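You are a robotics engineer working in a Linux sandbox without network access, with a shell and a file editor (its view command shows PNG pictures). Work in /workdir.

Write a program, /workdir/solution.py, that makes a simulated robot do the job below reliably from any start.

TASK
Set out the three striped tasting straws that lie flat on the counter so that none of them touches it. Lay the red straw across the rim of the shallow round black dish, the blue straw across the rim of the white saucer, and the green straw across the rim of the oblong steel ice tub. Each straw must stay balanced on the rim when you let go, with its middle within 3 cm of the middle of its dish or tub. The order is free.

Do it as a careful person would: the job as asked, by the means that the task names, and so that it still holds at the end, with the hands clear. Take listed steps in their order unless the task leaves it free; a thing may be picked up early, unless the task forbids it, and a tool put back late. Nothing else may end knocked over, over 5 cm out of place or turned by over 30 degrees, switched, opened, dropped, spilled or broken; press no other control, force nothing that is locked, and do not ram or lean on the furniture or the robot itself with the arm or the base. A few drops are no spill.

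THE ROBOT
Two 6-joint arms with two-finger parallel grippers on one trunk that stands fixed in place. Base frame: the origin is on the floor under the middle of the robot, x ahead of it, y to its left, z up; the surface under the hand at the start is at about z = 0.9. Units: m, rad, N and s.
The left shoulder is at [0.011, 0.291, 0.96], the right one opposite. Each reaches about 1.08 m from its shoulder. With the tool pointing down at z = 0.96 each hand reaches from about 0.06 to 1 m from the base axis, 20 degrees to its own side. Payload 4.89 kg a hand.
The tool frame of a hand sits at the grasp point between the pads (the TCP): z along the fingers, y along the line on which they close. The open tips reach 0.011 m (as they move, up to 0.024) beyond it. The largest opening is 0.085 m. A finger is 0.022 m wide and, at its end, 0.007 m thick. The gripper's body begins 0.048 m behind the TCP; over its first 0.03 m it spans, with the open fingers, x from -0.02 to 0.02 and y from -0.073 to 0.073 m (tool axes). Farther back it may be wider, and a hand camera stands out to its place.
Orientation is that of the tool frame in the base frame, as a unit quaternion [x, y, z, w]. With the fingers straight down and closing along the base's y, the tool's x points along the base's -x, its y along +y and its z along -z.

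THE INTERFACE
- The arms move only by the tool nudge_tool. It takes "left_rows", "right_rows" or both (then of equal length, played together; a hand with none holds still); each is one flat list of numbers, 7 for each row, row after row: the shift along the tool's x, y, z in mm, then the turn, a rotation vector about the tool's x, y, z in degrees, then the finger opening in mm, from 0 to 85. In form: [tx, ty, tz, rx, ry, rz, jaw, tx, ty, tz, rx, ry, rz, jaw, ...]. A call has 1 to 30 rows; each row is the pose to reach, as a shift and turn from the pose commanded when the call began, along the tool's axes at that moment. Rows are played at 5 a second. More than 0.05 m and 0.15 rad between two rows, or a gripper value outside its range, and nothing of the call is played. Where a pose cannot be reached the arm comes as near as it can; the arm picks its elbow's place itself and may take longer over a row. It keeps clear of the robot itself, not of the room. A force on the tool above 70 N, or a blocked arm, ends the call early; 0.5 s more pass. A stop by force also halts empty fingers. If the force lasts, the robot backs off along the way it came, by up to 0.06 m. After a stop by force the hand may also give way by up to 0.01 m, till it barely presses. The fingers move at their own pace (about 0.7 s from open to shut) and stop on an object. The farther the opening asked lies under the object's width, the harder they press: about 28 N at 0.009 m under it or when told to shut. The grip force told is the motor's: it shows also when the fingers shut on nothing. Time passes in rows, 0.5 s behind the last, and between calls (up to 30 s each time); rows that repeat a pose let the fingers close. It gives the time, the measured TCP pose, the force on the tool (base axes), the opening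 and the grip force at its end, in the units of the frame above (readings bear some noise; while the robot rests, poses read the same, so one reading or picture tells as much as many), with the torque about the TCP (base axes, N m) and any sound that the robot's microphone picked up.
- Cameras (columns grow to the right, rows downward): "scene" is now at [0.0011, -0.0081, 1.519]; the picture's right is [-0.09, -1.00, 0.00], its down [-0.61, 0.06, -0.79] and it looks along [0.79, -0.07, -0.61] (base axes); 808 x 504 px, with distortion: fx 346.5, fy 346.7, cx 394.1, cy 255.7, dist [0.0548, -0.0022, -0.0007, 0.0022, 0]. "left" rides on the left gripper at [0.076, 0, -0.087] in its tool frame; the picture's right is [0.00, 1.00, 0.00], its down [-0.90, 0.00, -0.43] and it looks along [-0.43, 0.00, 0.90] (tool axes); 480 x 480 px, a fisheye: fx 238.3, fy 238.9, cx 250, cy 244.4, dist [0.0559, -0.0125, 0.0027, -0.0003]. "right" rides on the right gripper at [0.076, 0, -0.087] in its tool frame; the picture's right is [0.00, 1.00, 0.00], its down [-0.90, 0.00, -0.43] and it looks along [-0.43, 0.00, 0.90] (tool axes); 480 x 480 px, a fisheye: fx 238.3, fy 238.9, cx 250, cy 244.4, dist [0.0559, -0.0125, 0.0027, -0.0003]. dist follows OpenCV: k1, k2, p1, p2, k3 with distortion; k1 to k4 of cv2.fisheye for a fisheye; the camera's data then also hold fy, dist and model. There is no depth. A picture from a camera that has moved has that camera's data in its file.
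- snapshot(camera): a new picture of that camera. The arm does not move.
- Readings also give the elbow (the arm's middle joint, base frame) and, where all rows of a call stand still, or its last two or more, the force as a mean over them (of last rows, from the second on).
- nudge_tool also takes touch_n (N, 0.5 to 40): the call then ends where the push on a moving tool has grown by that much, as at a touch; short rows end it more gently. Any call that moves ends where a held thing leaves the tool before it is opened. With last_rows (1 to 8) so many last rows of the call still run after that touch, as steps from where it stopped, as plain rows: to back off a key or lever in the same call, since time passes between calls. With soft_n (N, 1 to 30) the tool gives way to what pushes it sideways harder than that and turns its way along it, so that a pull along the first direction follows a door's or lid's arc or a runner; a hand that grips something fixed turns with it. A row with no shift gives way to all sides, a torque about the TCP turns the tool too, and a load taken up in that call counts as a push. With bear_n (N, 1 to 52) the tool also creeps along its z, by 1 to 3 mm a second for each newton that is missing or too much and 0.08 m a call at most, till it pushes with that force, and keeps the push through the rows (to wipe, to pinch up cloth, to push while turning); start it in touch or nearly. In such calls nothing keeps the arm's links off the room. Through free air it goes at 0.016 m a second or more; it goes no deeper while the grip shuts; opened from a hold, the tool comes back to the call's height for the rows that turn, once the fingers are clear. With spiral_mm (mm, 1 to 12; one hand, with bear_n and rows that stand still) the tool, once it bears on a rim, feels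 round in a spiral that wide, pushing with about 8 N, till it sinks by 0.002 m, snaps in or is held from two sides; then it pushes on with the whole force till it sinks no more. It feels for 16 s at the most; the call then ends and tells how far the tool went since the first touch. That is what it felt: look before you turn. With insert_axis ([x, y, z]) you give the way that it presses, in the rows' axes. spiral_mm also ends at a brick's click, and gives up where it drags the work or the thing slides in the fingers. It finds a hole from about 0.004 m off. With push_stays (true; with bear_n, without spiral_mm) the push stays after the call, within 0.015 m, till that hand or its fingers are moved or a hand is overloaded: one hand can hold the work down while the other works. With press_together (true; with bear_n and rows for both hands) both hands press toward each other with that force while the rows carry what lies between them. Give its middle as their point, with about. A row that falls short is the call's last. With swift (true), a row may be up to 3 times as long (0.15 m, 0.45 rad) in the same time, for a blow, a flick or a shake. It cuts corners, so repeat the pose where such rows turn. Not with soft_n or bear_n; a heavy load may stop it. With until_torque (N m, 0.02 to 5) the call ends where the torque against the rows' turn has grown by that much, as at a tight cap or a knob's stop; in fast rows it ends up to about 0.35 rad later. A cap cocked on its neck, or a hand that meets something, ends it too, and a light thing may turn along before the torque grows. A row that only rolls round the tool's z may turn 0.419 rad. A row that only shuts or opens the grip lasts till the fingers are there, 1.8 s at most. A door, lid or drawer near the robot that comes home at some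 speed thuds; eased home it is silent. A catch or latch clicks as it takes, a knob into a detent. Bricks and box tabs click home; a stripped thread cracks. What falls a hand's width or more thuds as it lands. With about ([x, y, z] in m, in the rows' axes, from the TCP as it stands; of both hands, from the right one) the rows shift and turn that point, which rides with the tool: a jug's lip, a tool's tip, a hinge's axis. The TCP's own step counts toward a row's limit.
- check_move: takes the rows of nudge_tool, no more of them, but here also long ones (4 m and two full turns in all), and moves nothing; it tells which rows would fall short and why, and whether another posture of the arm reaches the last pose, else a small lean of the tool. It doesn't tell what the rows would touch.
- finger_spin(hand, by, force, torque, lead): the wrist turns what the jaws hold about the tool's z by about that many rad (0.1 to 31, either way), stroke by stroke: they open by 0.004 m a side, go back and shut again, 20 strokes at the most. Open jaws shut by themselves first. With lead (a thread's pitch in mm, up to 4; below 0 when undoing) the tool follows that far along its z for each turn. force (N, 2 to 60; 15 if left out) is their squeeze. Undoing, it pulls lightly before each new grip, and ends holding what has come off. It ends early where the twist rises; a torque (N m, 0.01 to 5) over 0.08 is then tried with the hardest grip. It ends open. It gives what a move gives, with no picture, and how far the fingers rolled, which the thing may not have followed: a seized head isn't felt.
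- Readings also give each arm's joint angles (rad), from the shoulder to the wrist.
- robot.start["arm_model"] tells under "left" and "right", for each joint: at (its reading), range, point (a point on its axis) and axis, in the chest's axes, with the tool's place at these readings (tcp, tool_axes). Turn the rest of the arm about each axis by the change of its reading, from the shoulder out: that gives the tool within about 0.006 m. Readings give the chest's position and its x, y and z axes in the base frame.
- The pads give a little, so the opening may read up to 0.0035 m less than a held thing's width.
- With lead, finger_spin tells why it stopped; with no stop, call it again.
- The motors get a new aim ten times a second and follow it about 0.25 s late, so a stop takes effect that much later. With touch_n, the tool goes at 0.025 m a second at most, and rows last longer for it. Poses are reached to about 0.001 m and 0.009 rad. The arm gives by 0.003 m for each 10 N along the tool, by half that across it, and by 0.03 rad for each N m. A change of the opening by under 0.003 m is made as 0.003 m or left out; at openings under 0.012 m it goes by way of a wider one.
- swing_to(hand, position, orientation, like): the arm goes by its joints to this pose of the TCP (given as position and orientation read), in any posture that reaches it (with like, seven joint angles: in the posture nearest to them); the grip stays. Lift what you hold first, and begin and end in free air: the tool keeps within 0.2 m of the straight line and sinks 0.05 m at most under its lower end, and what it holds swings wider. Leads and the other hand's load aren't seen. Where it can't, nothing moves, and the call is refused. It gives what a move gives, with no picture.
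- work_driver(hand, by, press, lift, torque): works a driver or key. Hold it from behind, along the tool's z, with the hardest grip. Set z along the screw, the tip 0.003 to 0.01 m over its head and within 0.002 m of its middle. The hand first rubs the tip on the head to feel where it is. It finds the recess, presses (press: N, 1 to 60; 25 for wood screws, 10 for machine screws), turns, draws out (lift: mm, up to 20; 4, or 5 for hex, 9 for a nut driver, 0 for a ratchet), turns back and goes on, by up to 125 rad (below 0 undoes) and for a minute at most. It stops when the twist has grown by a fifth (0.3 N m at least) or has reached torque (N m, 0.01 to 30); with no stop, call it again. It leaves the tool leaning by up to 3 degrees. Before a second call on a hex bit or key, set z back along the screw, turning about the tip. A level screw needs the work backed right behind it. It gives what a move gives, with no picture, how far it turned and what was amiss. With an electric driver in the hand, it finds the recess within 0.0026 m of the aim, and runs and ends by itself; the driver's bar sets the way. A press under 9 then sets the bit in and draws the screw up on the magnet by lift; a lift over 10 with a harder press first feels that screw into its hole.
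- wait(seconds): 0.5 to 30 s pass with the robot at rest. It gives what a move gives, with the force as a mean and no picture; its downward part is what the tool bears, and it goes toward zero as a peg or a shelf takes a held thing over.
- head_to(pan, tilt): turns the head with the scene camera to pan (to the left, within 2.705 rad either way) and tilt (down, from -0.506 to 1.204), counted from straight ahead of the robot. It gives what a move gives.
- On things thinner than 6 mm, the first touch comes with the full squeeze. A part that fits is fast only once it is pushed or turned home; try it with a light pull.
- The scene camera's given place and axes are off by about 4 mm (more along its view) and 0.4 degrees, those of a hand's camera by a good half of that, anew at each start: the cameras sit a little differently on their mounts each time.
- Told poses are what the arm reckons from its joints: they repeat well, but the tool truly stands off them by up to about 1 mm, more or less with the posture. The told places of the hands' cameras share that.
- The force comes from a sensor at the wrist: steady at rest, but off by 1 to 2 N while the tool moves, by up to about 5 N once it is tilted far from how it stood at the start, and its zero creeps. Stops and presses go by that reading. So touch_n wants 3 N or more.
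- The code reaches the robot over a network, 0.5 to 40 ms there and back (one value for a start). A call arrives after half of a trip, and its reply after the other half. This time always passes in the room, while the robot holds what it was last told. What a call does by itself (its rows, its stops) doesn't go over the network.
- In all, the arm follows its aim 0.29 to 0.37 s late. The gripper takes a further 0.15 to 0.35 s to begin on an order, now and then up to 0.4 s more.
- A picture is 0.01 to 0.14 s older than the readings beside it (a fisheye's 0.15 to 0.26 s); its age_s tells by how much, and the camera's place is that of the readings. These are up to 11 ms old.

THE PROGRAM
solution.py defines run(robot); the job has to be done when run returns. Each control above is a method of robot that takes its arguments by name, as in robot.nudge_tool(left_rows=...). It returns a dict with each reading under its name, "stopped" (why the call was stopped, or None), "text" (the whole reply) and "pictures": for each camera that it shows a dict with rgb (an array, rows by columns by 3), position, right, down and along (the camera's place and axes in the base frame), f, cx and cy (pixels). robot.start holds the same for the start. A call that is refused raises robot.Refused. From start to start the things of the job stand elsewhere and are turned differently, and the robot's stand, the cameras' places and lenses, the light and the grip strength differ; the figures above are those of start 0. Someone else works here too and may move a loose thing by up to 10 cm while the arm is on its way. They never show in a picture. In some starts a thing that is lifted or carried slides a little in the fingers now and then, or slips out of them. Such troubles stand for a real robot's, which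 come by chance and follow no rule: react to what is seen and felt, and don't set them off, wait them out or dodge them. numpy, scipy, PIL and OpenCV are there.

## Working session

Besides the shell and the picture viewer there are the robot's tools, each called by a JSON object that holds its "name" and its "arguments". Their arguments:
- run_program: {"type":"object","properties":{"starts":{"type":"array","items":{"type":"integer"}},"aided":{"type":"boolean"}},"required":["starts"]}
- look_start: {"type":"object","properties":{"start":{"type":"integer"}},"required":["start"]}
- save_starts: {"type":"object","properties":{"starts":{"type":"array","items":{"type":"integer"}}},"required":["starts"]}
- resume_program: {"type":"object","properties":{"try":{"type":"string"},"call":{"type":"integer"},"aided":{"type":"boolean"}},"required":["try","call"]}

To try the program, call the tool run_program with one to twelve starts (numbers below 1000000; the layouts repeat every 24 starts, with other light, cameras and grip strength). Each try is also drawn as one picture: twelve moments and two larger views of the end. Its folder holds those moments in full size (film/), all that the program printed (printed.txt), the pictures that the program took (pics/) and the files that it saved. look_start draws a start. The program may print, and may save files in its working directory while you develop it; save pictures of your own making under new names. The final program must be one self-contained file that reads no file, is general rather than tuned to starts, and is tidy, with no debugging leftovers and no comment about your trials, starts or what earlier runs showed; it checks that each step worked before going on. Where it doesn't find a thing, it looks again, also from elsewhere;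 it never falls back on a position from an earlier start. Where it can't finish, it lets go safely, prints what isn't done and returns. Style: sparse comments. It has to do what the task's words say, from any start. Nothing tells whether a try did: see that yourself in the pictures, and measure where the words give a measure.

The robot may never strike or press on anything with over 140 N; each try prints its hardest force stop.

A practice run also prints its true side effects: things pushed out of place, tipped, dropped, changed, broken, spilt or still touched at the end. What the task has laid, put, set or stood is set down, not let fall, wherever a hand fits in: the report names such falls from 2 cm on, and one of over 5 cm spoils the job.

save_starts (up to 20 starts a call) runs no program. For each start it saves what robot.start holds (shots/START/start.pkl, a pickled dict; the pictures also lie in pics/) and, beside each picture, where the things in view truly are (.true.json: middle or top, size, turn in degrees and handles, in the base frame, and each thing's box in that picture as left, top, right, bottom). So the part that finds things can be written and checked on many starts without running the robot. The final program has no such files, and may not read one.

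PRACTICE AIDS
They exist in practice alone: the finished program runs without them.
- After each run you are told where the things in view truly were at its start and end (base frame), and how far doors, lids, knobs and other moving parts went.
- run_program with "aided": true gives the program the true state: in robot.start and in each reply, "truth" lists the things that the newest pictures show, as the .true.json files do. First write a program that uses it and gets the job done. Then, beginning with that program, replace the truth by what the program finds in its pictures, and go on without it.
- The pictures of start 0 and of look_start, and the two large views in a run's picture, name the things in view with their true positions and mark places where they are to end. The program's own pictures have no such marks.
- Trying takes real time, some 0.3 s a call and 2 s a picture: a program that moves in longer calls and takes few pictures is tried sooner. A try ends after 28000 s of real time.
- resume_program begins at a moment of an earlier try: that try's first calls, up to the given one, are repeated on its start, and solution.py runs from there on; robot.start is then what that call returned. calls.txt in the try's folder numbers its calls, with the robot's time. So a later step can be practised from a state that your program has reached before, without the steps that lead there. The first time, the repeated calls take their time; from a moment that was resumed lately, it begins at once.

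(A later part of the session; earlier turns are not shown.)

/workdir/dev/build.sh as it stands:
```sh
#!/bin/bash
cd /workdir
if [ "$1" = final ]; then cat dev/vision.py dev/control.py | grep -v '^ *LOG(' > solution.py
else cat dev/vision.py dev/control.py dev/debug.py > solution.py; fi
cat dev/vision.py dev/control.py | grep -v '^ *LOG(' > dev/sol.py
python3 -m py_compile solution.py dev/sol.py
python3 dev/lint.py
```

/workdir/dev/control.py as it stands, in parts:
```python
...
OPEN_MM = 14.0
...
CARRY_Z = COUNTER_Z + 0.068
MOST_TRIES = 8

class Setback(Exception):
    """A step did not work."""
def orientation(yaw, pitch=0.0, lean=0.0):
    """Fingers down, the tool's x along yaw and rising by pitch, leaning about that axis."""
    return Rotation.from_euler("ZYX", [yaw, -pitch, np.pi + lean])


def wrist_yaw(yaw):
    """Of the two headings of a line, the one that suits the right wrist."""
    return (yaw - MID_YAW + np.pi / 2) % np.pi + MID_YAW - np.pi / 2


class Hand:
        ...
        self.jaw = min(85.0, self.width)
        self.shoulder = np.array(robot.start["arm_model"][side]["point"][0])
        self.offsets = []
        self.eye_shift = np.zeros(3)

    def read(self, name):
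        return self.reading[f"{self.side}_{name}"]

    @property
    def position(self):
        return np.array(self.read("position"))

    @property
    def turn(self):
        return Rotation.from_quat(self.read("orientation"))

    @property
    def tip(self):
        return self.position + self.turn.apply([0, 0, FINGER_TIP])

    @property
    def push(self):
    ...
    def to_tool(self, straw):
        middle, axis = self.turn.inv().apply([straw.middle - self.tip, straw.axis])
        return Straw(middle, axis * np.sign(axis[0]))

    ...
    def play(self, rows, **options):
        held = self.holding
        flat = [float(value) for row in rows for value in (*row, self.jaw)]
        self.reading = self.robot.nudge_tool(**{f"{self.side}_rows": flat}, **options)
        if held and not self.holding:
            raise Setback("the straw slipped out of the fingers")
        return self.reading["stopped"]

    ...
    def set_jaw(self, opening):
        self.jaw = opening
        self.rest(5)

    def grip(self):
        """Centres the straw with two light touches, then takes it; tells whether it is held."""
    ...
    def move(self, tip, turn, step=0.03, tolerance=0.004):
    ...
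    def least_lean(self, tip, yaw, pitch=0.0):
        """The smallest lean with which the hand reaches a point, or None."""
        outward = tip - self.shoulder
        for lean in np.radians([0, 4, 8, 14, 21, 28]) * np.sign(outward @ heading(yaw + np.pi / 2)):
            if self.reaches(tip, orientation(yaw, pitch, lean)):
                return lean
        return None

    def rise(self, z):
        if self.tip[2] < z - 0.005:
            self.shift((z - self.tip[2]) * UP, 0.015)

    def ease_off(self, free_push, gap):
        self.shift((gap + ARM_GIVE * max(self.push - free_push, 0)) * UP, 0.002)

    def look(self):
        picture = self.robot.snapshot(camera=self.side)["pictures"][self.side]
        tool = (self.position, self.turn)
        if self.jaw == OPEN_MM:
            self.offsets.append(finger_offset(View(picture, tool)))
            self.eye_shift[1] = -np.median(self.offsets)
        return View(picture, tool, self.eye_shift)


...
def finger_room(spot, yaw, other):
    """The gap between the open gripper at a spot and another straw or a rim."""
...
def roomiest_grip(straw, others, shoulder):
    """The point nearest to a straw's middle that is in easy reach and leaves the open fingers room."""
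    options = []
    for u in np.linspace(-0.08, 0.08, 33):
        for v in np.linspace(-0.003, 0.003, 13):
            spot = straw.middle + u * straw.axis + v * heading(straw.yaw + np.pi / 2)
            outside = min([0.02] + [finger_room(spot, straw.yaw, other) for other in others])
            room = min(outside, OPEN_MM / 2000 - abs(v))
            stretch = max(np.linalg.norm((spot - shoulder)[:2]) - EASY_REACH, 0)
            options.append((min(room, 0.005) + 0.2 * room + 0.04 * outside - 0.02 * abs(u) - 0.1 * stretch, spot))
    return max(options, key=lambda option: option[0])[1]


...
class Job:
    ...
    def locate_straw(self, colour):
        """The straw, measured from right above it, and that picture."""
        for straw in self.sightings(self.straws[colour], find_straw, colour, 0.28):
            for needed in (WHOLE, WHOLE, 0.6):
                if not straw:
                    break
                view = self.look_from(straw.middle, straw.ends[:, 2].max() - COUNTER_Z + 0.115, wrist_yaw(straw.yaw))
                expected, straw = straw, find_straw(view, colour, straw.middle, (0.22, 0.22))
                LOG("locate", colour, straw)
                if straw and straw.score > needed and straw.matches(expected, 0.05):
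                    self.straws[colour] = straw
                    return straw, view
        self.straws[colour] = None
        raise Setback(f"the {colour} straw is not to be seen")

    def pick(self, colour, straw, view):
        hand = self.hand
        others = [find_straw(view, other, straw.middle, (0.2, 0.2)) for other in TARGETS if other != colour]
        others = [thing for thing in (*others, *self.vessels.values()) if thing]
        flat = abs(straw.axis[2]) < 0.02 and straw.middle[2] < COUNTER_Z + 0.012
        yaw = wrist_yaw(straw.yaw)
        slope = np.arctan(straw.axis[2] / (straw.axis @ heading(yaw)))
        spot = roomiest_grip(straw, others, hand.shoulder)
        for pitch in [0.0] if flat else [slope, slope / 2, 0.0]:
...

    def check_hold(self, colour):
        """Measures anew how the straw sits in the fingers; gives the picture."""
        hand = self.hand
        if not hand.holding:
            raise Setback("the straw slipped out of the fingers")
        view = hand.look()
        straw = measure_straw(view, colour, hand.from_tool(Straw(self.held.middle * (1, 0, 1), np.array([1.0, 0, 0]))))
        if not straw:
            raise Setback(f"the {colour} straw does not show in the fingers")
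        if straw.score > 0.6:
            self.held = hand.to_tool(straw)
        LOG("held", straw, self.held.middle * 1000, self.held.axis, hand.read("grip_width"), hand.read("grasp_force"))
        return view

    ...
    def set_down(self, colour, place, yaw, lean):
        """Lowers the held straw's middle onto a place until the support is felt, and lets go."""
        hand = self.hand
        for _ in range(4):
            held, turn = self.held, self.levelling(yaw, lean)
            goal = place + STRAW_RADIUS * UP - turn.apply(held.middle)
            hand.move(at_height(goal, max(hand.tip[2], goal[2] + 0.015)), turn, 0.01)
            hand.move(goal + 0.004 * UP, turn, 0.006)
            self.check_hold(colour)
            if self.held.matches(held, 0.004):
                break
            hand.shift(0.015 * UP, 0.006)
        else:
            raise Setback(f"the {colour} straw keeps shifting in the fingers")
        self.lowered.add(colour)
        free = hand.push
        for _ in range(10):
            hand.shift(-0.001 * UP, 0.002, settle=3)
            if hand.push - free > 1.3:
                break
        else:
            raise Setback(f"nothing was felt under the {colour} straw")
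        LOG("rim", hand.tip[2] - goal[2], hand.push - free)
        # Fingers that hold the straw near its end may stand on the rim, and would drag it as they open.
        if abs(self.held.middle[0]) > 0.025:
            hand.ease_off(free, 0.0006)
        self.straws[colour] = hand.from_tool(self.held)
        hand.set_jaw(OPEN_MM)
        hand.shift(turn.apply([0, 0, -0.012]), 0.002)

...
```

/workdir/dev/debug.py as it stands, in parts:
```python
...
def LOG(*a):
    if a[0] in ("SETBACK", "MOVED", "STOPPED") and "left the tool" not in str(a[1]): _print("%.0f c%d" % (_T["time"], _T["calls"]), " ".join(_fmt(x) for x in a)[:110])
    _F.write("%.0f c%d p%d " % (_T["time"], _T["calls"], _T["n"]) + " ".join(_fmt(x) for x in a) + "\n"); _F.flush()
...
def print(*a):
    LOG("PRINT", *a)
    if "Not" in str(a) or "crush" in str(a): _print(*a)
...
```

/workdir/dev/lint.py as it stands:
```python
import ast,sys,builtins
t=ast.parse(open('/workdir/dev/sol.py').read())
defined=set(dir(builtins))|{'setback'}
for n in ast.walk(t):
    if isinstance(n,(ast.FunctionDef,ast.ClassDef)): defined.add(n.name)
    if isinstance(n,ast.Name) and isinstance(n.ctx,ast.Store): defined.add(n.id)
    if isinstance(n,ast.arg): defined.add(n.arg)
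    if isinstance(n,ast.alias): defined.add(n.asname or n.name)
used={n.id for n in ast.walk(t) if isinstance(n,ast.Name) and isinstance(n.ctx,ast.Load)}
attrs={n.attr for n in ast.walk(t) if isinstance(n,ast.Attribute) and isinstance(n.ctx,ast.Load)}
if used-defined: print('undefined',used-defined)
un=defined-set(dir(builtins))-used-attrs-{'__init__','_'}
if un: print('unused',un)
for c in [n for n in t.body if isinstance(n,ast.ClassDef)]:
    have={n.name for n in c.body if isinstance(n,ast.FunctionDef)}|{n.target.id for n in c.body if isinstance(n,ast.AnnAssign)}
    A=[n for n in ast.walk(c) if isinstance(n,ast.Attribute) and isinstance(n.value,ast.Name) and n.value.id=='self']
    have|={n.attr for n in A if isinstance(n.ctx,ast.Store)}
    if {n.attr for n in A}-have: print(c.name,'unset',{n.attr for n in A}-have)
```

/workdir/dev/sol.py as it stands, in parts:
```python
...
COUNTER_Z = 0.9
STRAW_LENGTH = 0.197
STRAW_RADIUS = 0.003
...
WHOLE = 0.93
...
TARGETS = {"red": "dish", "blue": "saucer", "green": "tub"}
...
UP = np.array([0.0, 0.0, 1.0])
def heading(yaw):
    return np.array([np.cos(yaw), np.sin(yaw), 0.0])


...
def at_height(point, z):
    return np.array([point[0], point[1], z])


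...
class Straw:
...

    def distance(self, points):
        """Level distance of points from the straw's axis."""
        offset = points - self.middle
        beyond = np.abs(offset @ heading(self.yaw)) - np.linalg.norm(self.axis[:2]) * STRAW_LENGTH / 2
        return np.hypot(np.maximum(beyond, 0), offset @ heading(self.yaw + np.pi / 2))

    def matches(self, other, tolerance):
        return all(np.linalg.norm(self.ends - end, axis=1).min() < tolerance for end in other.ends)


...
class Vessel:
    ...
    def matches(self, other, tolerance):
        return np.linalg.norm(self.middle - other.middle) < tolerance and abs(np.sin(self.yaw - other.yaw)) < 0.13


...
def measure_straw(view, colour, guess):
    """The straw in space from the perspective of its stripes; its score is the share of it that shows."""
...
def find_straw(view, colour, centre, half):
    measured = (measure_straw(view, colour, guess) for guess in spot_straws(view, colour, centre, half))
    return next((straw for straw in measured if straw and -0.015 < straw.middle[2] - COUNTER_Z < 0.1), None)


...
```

View /workdir/dev/t1.png

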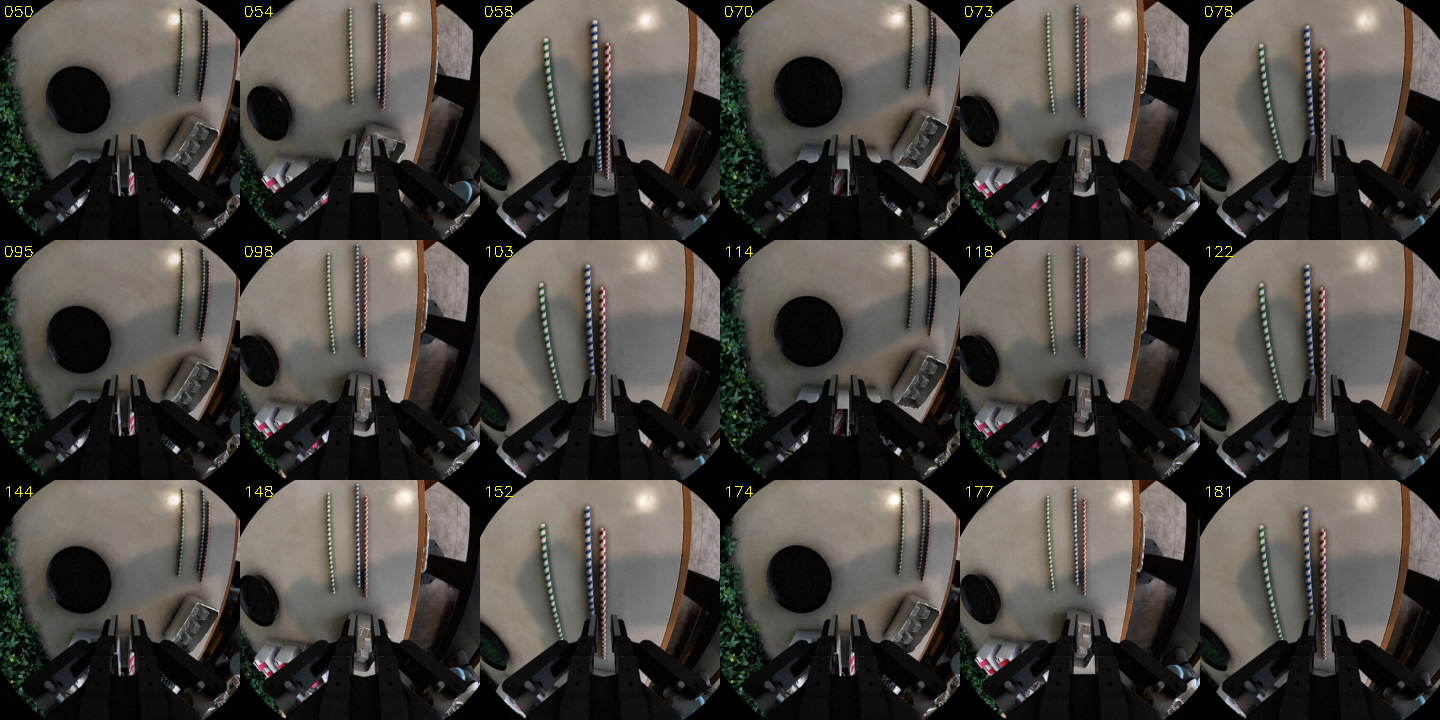

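View /workdir/dev/t2.png

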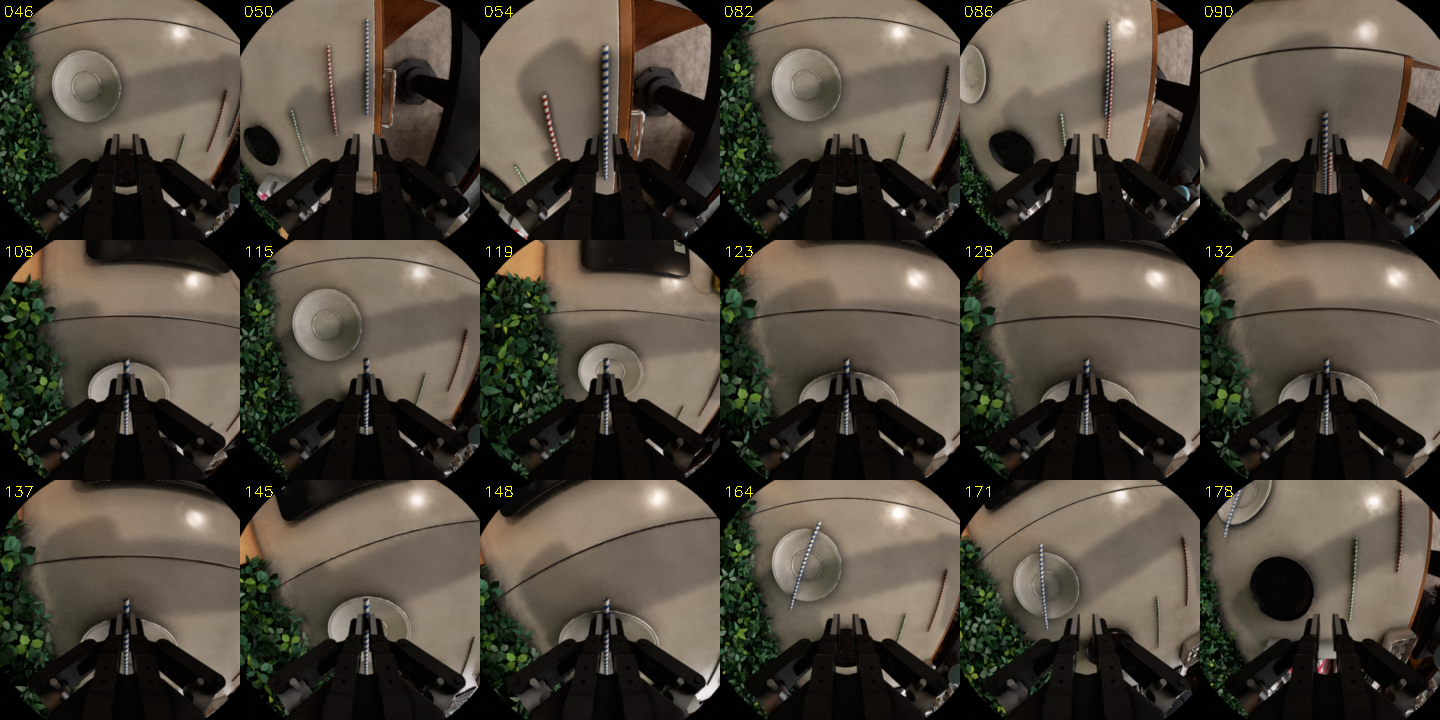

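```bash
cd /workdir && python3 - <<'E'
s=open('dev/control.py').read()
def rep(a,b,n=1):
    global s
    assert s.count(a)==n,(s.count(a),a)
    s=s.replace(a,b)
rep('MOST_TRIES = 8','MOST_TRIES = 12')
rep('np.linspace(-0.08, 0.08, 33)','np.linspace(-0.09, 0.09, 37)')
rep('self.held.matches(held, 0.004)','self.held.matches(held, 0.004 + 0.05 * abs(held.middle[0]))')
i,j=s.index('    def pick(self'),s.index('    def check_hold')
s=s[:i]+'''    def hover(self, colour, straw, spot):
        """Goes close over a spot of the straw; gives the straw as measured from there, and the hand's orientation."""
        hand, yaw = self.hand, wrist_yaw(straw.yaw)
        slope = np.arctan(straw.axis[2] / (straw.axis @ heading(yaw)))
        for pitch in [0.0] if straw.flat else [slope, slope / 2, 0.0]:
            lean = hand.least_lean(spot + 0.03 * UP, yaw, pitch)
            if lean is not None:
                break
        else:
            raise Setback("it is out of reach")
        hand.move(at_height(spot, max(spot[2] + 0.03, COUNTER_Z + 0.065)), orientation(yaw, pitch, lean))
        hand.move(spot + 0.02 * UP, orientation(yaw, pitch, lean), 0.015)
        near = measure_straw(hand.look(), colour, straw)
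        LOG("hover", colour, near, straw.flat, hand.eye_shift)
        if not near or straw.distance(near.middle) > 0.008 or abs(near.axis @ straw.axis) < 0.995:
            raise Setback("it is not where it was seen")
        if near.score < WHOLE:
            near.middle += ((straw.middle - near.middle) @ near.axis) * near.axis
        if not near.matches(straw, 0.02):
            raise Setback("it is not where it was seen")
        return near, orientation(yaw + np.arctan(np.tan(near.yaw - yaw)), pitch, lean)

    def make_room(self, straw, neighbour):
        """Slides the open fingers along a straw, so that one of them pushes the straw beside it out of the way."""
        hand, yaw = self.hand, wrist_yaw(straw.yaw)
        side, options = heading(yaw + np.pi / 2), []
        for way in (heading(yaw), -heading(yaw)):
            butt = min(neighbour.ends - straw.middle, key=lambda end: end @ way)
            shift = np.clip(abs(butt @ side) - (OPEN_MM + 7) / 2000, -0.002, 0.003) * np.sign(butt @ side)
            start, stop = (straw.middle + shift * side + u * way for u in (butt @ way - 0.027, -0.015))
            path = np.linspace(start - 0.02 * way, stop + (STRAW_LENGTH + 0.02) * way)
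            clear = min([0.01] + [vessel.distance(path).min() for vessel in self.vessels.values() if vessel])
            options.append((clear + 0.02 * butt @ way, start, stop))
        _, start, stop = max(options, key=lambda option: option[0])
        LOG("make room", straw, neighbour, start, stop)
        hand.rise(CARRY_Z)
        hand.move(at_height(start, CARRY_Z), orientation(yaw))
        hand.shift((COUNTER_Z + 0.012 - CARRY_Z) * UP, 0.004, touch_n=3)
        hand.move(at_height(start, hand.tip[2]), orientation(yaw), 0.01, 0.0012)
        hand.feel_down(0.016, 0.001)
        if hand.tip[2] < COUNTER_Z + STRAW_RADIUS:
            hand.shift(at_height(stop - start, 0), 0.005, touch_n=3)

    def pick(self, colour, straw, view):
        hand = self.hand
        neighbours = [find_straw(view, other, straw.middle, (0.2, 0.2)) for other in TARGETS if other != colour]
        others = [thing for thing in (*neighbours, *self.vessels.values()) if thing]
        near, turn = self.hover(colour, straw, roomiest_grip(straw, others, hand.shoulder))
        side = heading(near.yaw + np.pi / 2)
        for neighbour in filter(None, neighbours):
            neighbour.middle += ((near.middle - straw.middle) @ side) * side
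        spot = roomiest_grip(near, others, hand.shoulder)
        LOG("grip", spot - near.middle)
        for neighbour in filter(None, neighbours):
            if straw.flat and neighbour.flat and finger_room(spot, near.yaw, neighbour) < STRAW_RADIUS + 0.0008:
                self.make_room(near, neighbour)
                raise Setback("another straw had to be pushed aside")

        depth = COUNTER_Z + STRAW_RADIUS if straw.flat else spot[2]
        hand.move(at_height(spot, depth + 0.007), turn, 0.01, 0.0012)
        floor = hand.feel_down(0.013, 0.0002) if straw.flat else hand.feel_down(0.012, 0.0006)
        LOG("touch", bool(floor), hand.tip, hand.push, spot)
        if floor and floor > depth + (0 if straw.flat else 0.002):
            raise Setback("the fingers did not get round it")
        if floor and straw.flat:
            hand.eye_shift[2] += spot[2] - STRAW_RADIUS - min(floor, COUNTER_Z + 0.001)
        if not hand.grip():
            raise Setback("the grip failed")
        if hand.read("grasp_force") > 15:
            print(f"The {colour} straw was squeezed with {hand.read('grasp_force'):.0f} N and may be crushed.")
        self.held = hand.to_tool(near)
        self.lowered.discard(colour)
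        hand.shift(0.012 * UP, 0.003, settle=2)

'''+s[j:]
rep('''    def look(self):''','''    def feel_down(self, distance, gap):
        """Goes down gently; at a touch it backs off by a gap and gives the height of what it met."""
        free = self.push
        if not self.shift(-distance * UP, 0.0008, touch_n=3) and self.push - free < 1:
            return None
        height = self.tip[2]
        self.ease_off(free, gap)
        return height

    def look(self):''')
rep('"the straw slipped out of the fingers"','"it slipped out of the fingers"',2)
rep('f"the {colour} straw does not show in the fingers"','"it does not show in the fingers"')
rep('f"the {colour} straw keeps shifting in the fingers"','"it keeps shifting in the fingers"')
rep('f"nothing was felt under the {colour} straw"','"nothing was felt under it"')
rep('f"the {colour} straw is not to be seen"','"it is not to be seen"')
open('dev/control.py','w').write(s)
s=open('dev/vision.py').read()
rep('''    def distance(self, points):
        """Level distance of points from the straw's''','''    @property
    def flat(self):
        return abs(self.axis[2]) < 0.02 and self.middle[2] < COUNTER_Z + 0.012

    def distance(self, points):
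        """Level distance of points from the straw's''')
open('dev/vision.py','w').write(s)
E
cat > dev/exp_pair.py <<'E'

_carry = Job.carry
_done = {}
def _beside(self, colour):
    rest = [c for c in TARGETS if c != colour and c not in self.lowered]
    if _done.get(colour, 0) >= 1 or not rest:
        return _carry(self, colour)
    _done[colour] = _done.get(colour, 0) + 1
    rng = np.random.default_rng(int(abs(self.robot.start["right_position"][0]) * 1e4) + len(colour))
    h = self.hand; h.rise(CARRY_Z); self.check_hold(colour)
    other, _ = self.locate_straw(rest[0])
    yaw = wrist_yaw(other.yaw); turn = orientation(yaw)
    off = np.array([rng.uniform(-0.02, 0.02), rng.choice([-1, 1]) * rng.uniform(0.006, 0.012), 0])
    goal = other.middle + turn.apply(off - self.held.middle)
    h.move(at_height(goal, CARRY_Z), turn); h.move(at_height(goal, 0.908), turn, 0.01, 0.001)
    LOG("DROP", colour, off)
    h.set_jaw(OPEN_MM); h.jaw = 13.9
    raise Setback("test pair %s %s" % (colour, np.round(off * 1000)))
Job.carry = _beside
E
dev/build.sh && cat dev/exp_pair.py >> solution.py; awk 'length>120' dev/sol.py
```

```text
(no output)
```

{"name": "run_program", "arguments": {"starts": [6,0,12,19], "aided": true}}

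```text
start 6: the program ran to its end; ended at 368 s after 363 calls; force stops 0; side effects: glass of straws straw3 was dropped, not set down; glass of straws straw8 was dropped, not set down; picture: runs/021_start6/film.png
truly, at the start (base frame, m): paper straw middle [0.498, -0.128, 0.903], turned -90.0 degrees; rimming dish middle [0.851, -0.009, 0.913], turned -88.0 degrees; paper straw middle [0.577, -0.131, 0.903], turned -90.0 degrees; saucer middle [0.808, -0.319, 0.91], turned -69.0 degrees; paper straw middle [0.631, -0.118, 0.903], turned -90.0 degrees; ice tub middle [0.58, 0.108, 0.925], turned 71.0 degrees; sponge middle [0.61, -0.5, 0.916]; ice cube middle [0.561, 0.114, 0.917], turned 75.0 degrees; ice cube middle [0.547, 0.073, 0.917], turned 80.0 degrees; ice cube middle [0.575, 0.156, 0.917], turned 59.0 degrees; ice cube middle [0.599, 0.102, 0.917], turned 82.0 degrees; ice cube middle [0.585, 0.06, 0.917], turned 72.0 degrees; kitchen scale tare button middle [0.764, -0.615, 0.919], slid to -0.0 (shut 0.0, open 0.002); ice cube middle [0.613, 0.143, 0.917], turned 58.0 degrees; coaster middle [0.6, -0.68, 0.909], turned -70.0 degrees; coaster middle [0.6, -0.68, 0.903], turned -90.0 degrees
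truly, at the end (base frame, m): paper straw middle [0.499, -0.13, 0.903], turned -90.0 degrees; rimming dish middle [0.851, -0.009, 0.913], turned -88.0 degrees; paper straw middle [0.812, -0.321, 0.923], turned -90.0 degrees; saucer middle [0.808, -0.319, 0.91], turned -69.0 degrees; paper straw middle [0.58, 0.106, 0.953], turned -95.0 degrees; ice tub middle [0.58, 0.108, 0.925], turned 71.0 degrees; sponge middle [0.61, -0.5, 0.916]; stemless glass middle [0.566, 0.77, 0.959], turned -43.0 degrees; stemless glass middle [0.638, 0.687, 0.959], turned -168.0 degrees; coaster middle [0.6, -0.68, 0.909], turned -70.0 degrees; coaster middle [0.6, -0.68, 0.903], turned -90.0 degrees; stemless glass middle [0.642, 0.602, 0.959], turned 67.0 degrees; stemless glass middle [0.65, 0.782, 0.959], turned 4.0 degrees; stemless glass middle [0.64, 0.51, 0.959], turned -58.0 degrees; wine glass middle [0.666, 0.866, 1.015], turned 145.0 degrees; stemless glass middle [0.722, 0.693, 0.959], turned -121.0 degrees
truly, parts that move: kitchen scale tare button slides from 0 (shut) to 2 (open) mm: -0 at the start, -0 to -0 on the way, -0 at the end; top counter drawer slides from 0 (shut) to 400 (open) mm: 0 at the start, 0 to 0 on the way, 0 at the end
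78 c80 SETBACK it is not to be seen
85 c88 SETBACK the right hand did not get there (out of reach)
90 c96 SETBACK the right hand did not get there (out of reach)
94 c104 SETBACK the right hand did not get there (out of reach)
99 c112 SETBACK the right hand did not get there (out of reach)
104 c120 SETBACK the right hand did not get there (out of reach)
109 c128 SETBACK the right hand did not get there (out of reach)
113 c136 SETBACK the right hand did not get there (out of reach)
118 c144 SETBACK the right hand did not get there (out of reach)
123 c152 SETBACK the right hand did not get there (out of reach)
128 c160 SETBACK the right hand did not get there (out of reach)
132 c168 SETBACK the right hand did not get there (out of reach)
137 c176 SETBACK the right hand did not get there (out of reach)
190 c211 SETBACK it slipped out of the fingers
295 c304 SETBACK it slipped out of the fingers
Not done: the red straw is not laid across the dish.

start 0: the program ran to its end; ended at 357 s after 265 calls; force stops 0; side effects: none; picture: runs/021_start0/film.png
truly, at the start (base frame, m): paper straw middle [0.627, -0.022, 0.903], turned -90.0 degrees; rimming dish middle [0.745, -0.02, 0.913], turned 20.0 degrees; paper straw middle [0.551, -0.218, 0.903], turned -90.0 degrees; saucer middle [0.855, -0.236, 0.91], turned 115.0 degrees; paper straw middle [0.587, -0.023, 0.903], turned -90.0 degrees; ice tub middle [0.522, 0.197, 0.925], turned 51.0 degrees; ice cube middle [0.479, 0.175, 0.917], turned 59.0 degrees; ice cube middle [0.51, 0.15, 0.917], turned 51.0 degrees; ice cube middle [0.506, 0.209, 0.917], turned 54.0 degrees; ice cube middle [0.538, 0.184, 0.917], turned 62.0 degrees; ice cube middle [0.534, 0.244, 0.917], turned 39.0 degrees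; ice cube middle [0.565, 0.219, 0.917], turned 37.0 degrees; sugar sachet middle [0.72, 0.165, 0.939]; sweetener sachet middle [0.728, 0.165, 0.94]; sponge middle [0.61, -0.5, 0.916]; sugar sachet middle [0.719, 0.212, 0.936]
truly, at the end (base frame, m): paper straw middle [0.749, -0.021, 0.929], turned -90.0 degrees; rimming dish middle [0.745, -0.02, 0.913], turned 20.0 degrees; paper straw middle [0.855, -0.238, 0.923], turned -90.0 degrees; saucer middle [0.855, -0.236, 0.91], turned 115.0 degrees; paper straw middle [0.524, 0.195, 0.953], turned -70.0 degrees; ice tub middle [0.522, 0.197, 0.925], turned 51.0 degrees; sponge middle [0.61, -0.5, 0.916]; stemless glass middle [0.566, 0.77, 0.959], turned -43.0 degrees; stemless glass middle [0.638, 0.687, 0.959], turned -168.0 degrees; coaster middle [0.6, -0.68, 0.909], turned -70.0 degrees; coaster middle [0.6, -0.68, 0.903], turned -90.0 degrees; stemless glass middle [0.643, 0.601, 0.959], turned 67.0 degrees; stemless glass middle [0.65, 0.782, 0.959], turned 4.0 degrees; stemless glass middle [0.64, 0.51, 0.959], turned -58.0 degrees; wine glass middle [0.666, 0.866, 1.015], turned 145.0 degrees; stemless glass middle [0.722, 0.693, 0.959], turned -121.0 degrees
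truly, parts that move: top counter drawer slides from 0 (shut) to 400 (open) mm: 0 at the start, 0 to 0 on the way, 0 at the end
65 c40 SETBACK test pair blue [-3.  8.  0.]
97 c60 SETBACK another straw had to be pushed aside
194 c135 SETBACK test pair red [-7. 12.  0.]
229 c158 SETBACK another straw had to be pushed aside

start 12: the program ran to its end; ended at 326 s after 283 calls; force stops 0; side effects: none; picture: runs/021_start12/film.png
truly, at the start (base frame, m): paper straw middle [0.547, -0.08, 0.903], turned -90.0 degrees; rimming dish middle [0.921, -0.182, 0.913], turned -99.0 degrees; paper straw middle [0.51, -0.126, 0.903], turned -90.0 degrees; saucer middle [0.716, -0.301, 0.91], turned 159.0 degrees; paper straw middle [0.721, -0.024, 0.903], turned -90.0 degrees; ice tub middle [0.555, 0.104, 0.925], turned -146.0 degrees; ice cube middle [0.544, 0.121, 0.917], turned -136.0 degrees; ice cube middle [0.566, 0.087, 0.917], turned -143.0 degrees; ice cube middle [0.507, 0.096, 0.917], turned -160.0 degrees; ice cube middle [0.58, 0.145, 0.917], turned -146.0 degrees; ice cube middle [0.53, 0.063, 0.917], turned -158.0 degrees; ice cube middle [0.603, 0.112, 0.917], turned -138.0 degrees; sugar sachet middle [0.72, 0.165, 0.939]; sweetener sachet middle [0.728, 0.165, 0.94]; sugar sachet middle [0.719, 0.212, 0.936]; sugar sachet middle [0.727, 0.212, 0.936]
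truly, at the end (base frame, m): paper straw middle [0.925, -0.184, 0.929], turned -90.0 degrees; rimming dish middle [0.921, -0.182, 0.913], turned -99.0 degrees; paper straw middle [0.684, -0.227, 0.923], turned -90.0 degrees; saucer middle [0.685, -0.226, 0.91], turned 160.0 degrees; paper straw middle [0.556, 0.104, 0.953], turned -90.0 degrees; ice tub middle [0.555, 0.104, 0.925], turned -146.0 degrees; sponge middle [0.61, -0.5, 0.916]; stemless glass middle [0.566, 0.77, 0.959], turned -43.0 degrees; stemless glass middle [0.638, 0.687, 0.959], turned -168.0 degrees; coaster middle [0.6, -0.68, 0.909], turned -70.0 degrees; coaster middle [0.6, -0.68, 0.903], turned -90.0 degrees; stemless glass middle [0.642, 0.602, 0.959], turned 67.0 degrees; stemless glass middle [0.65, 0.782, 0.959], turned 4.0 degrees; stemless glass middle [0.64, 0.51, 0.959], turned -58.0 degrees; wine glass middle [0.666, 0.866, 1.015], turned 145.0 degrees; stemless glass middle [0.722, 0.693, 0.959], turned -121.0 degrees
truly, parts that move: top counter drawer slides from 0 (shut) to 400 (open) mm: 0 at the start, 0 to 0 on the way, 0 at the end; kitchen scale tare button slides from 0 (shut) to 2 (open) mm: -0 at the start, -0 to -0 on the way, -0 at the end
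71 c62 SETBACK it slipped out of the fingers
80 c75 MOVED saucer (0.7160 -0.3010 0.9100) 159.0000 (0.6910 -0.2410 0.9100) 158.0000 (0.8010 -0.2181 0.9898)
81 c76 MOVED saucer (0.6910 -0.2410 0.9100) 158.0000 (0.6850 -0.2250 0.9100) 158.0000 (0.8011 -0.2178 0.9448)
166 c148 SETBACK test pair blue [ 4. 10.  0.]
186 c164 MOVED saucer (0.6850 -0.2250 0.9100) 158.0000 (0.6850 -0.2230 0.9150) 158.0000 (0.7110 -0.1498 0.9369)
191 c166 MOVED saucer (0.6860 -0.2230 0.9150) 158.0000 (0.6880 -0.2190 0.9220) 159.0000 (0.7104 -0.1499 0.9260)
196 c168 MOVED saucer (0.6870 -0.2190 0.9210) 159.0000 (0.6850 -0.2260 0.9100) 160.0000 (0.7107 -0.0521 0.9269)
196 c168 SETBACK another straw had to be pushed aside

start 19: the program ran to its end; ended at 290 s after 266 calls; force stops 0; side effects: glass of straws straw8 was dropped, not set down; glass of straws straw9 was dropped, not set down; picture: runs/021_start19/film.png
truly, at the start (base frame, m): paper straw middle [0.517, -0.167, 0.903], turned -90.0 degrees; rimming dish middle [0.809, 0.003, 0.913], turned 145.0 degrees; paper straw middle [0.487, -0.088, 0.903], turned -90.0 degrees; saucer middle [0.679, -0.25, 0.91], turned 48.0 degrees; paper straw middle [0.555, 0.059, 0.903], turned -90.0 degrees; ice tub middle [0.491, 0.258, 0.925], turned 131.0 degrees; ice cube middle [0.505, 0.212, 0.917], turned 139.0 degrees; ice cube middle [0.535, 0.238, 0.917], turned 131.0 degrees; ice cube middle [0.476, 0.245, 0.917], turned 134.0 degrees; ice cube middle [0.506, 0.271, 0.917], turned 142.0 degrees; sugar sachet middle [0.67, 0.215, 0.939]; sweetener sachet middle [0.678, 0.215, 0.94]; ice cube middle [0.447, 0.278, 0.917], turned 119.0 degrees; ice cube middle [0.477, 0.304, 0.917], turned 117.0 degrees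; sugar sachet middle [0.669, 0.262, 0.936]; sugar sachet middle [0.678, 0.262, 0.936]
truly, at the end (base frame, m): paper straw middle [0.812, 0.003, 0.929], turned -90.0 degrees; rimming dish middle [0.809, 0.003, 0.913], turned 145.0 degrees; paper straw middle [0.682, -0.252, 0.923], turned -90.0 degrees; saucer middle [0.679, -0.25, 0.91], turned 48.0 degrees; paper straw middle [0.494, 0.256, 0.953], turned -105.0 degrees; ice tub middle [0.491, 0.258, 0.925], turned 131.0 degrees; sponge middle [0.56, -0.45, 0.916]; stemless glass middle [0.516, 0.82, 0.959], turned -43.0 degrees; coaster middle [0.55, -0.63, 0.909], turned -70.0 degrees; coaster middle [0.55, -0.63, 0.903], turned -90.0 degrees; stemless glass middle [0.593, 0.651, 0.959], turned 67.0 degrees; stemless glass middle [0.588, 0.737, 0.959], turned -168.0 degrees; stemless glass middle [0.59, 0.56, 0.959], turned -58.0 degrees; stemless glass middle [0.6, 0.832, 0.959], turned 4.0 degrees; kitchen scale tare button middle [0.714, -0.565, 0.919], slid to -0.0 (shut 0.0, open 0.002); highball glass middle [0.56, -0.77, 0.983], turned 161.0 degrees
truly, parts that move: top counter drawer slides from 0 (shut) to 400 (open) mm: 0 at the start, 0 to 0 on the way, 0 at the end; kitchen scale tare button slides from 0 (shut) to 2 (open) mm: -0 at the start, -0 to -0 on the way, -0 at the end
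56 c44 SETBACK it slipped out of the fingers
158 c144 SETBACK it slipped out of the fingers
```

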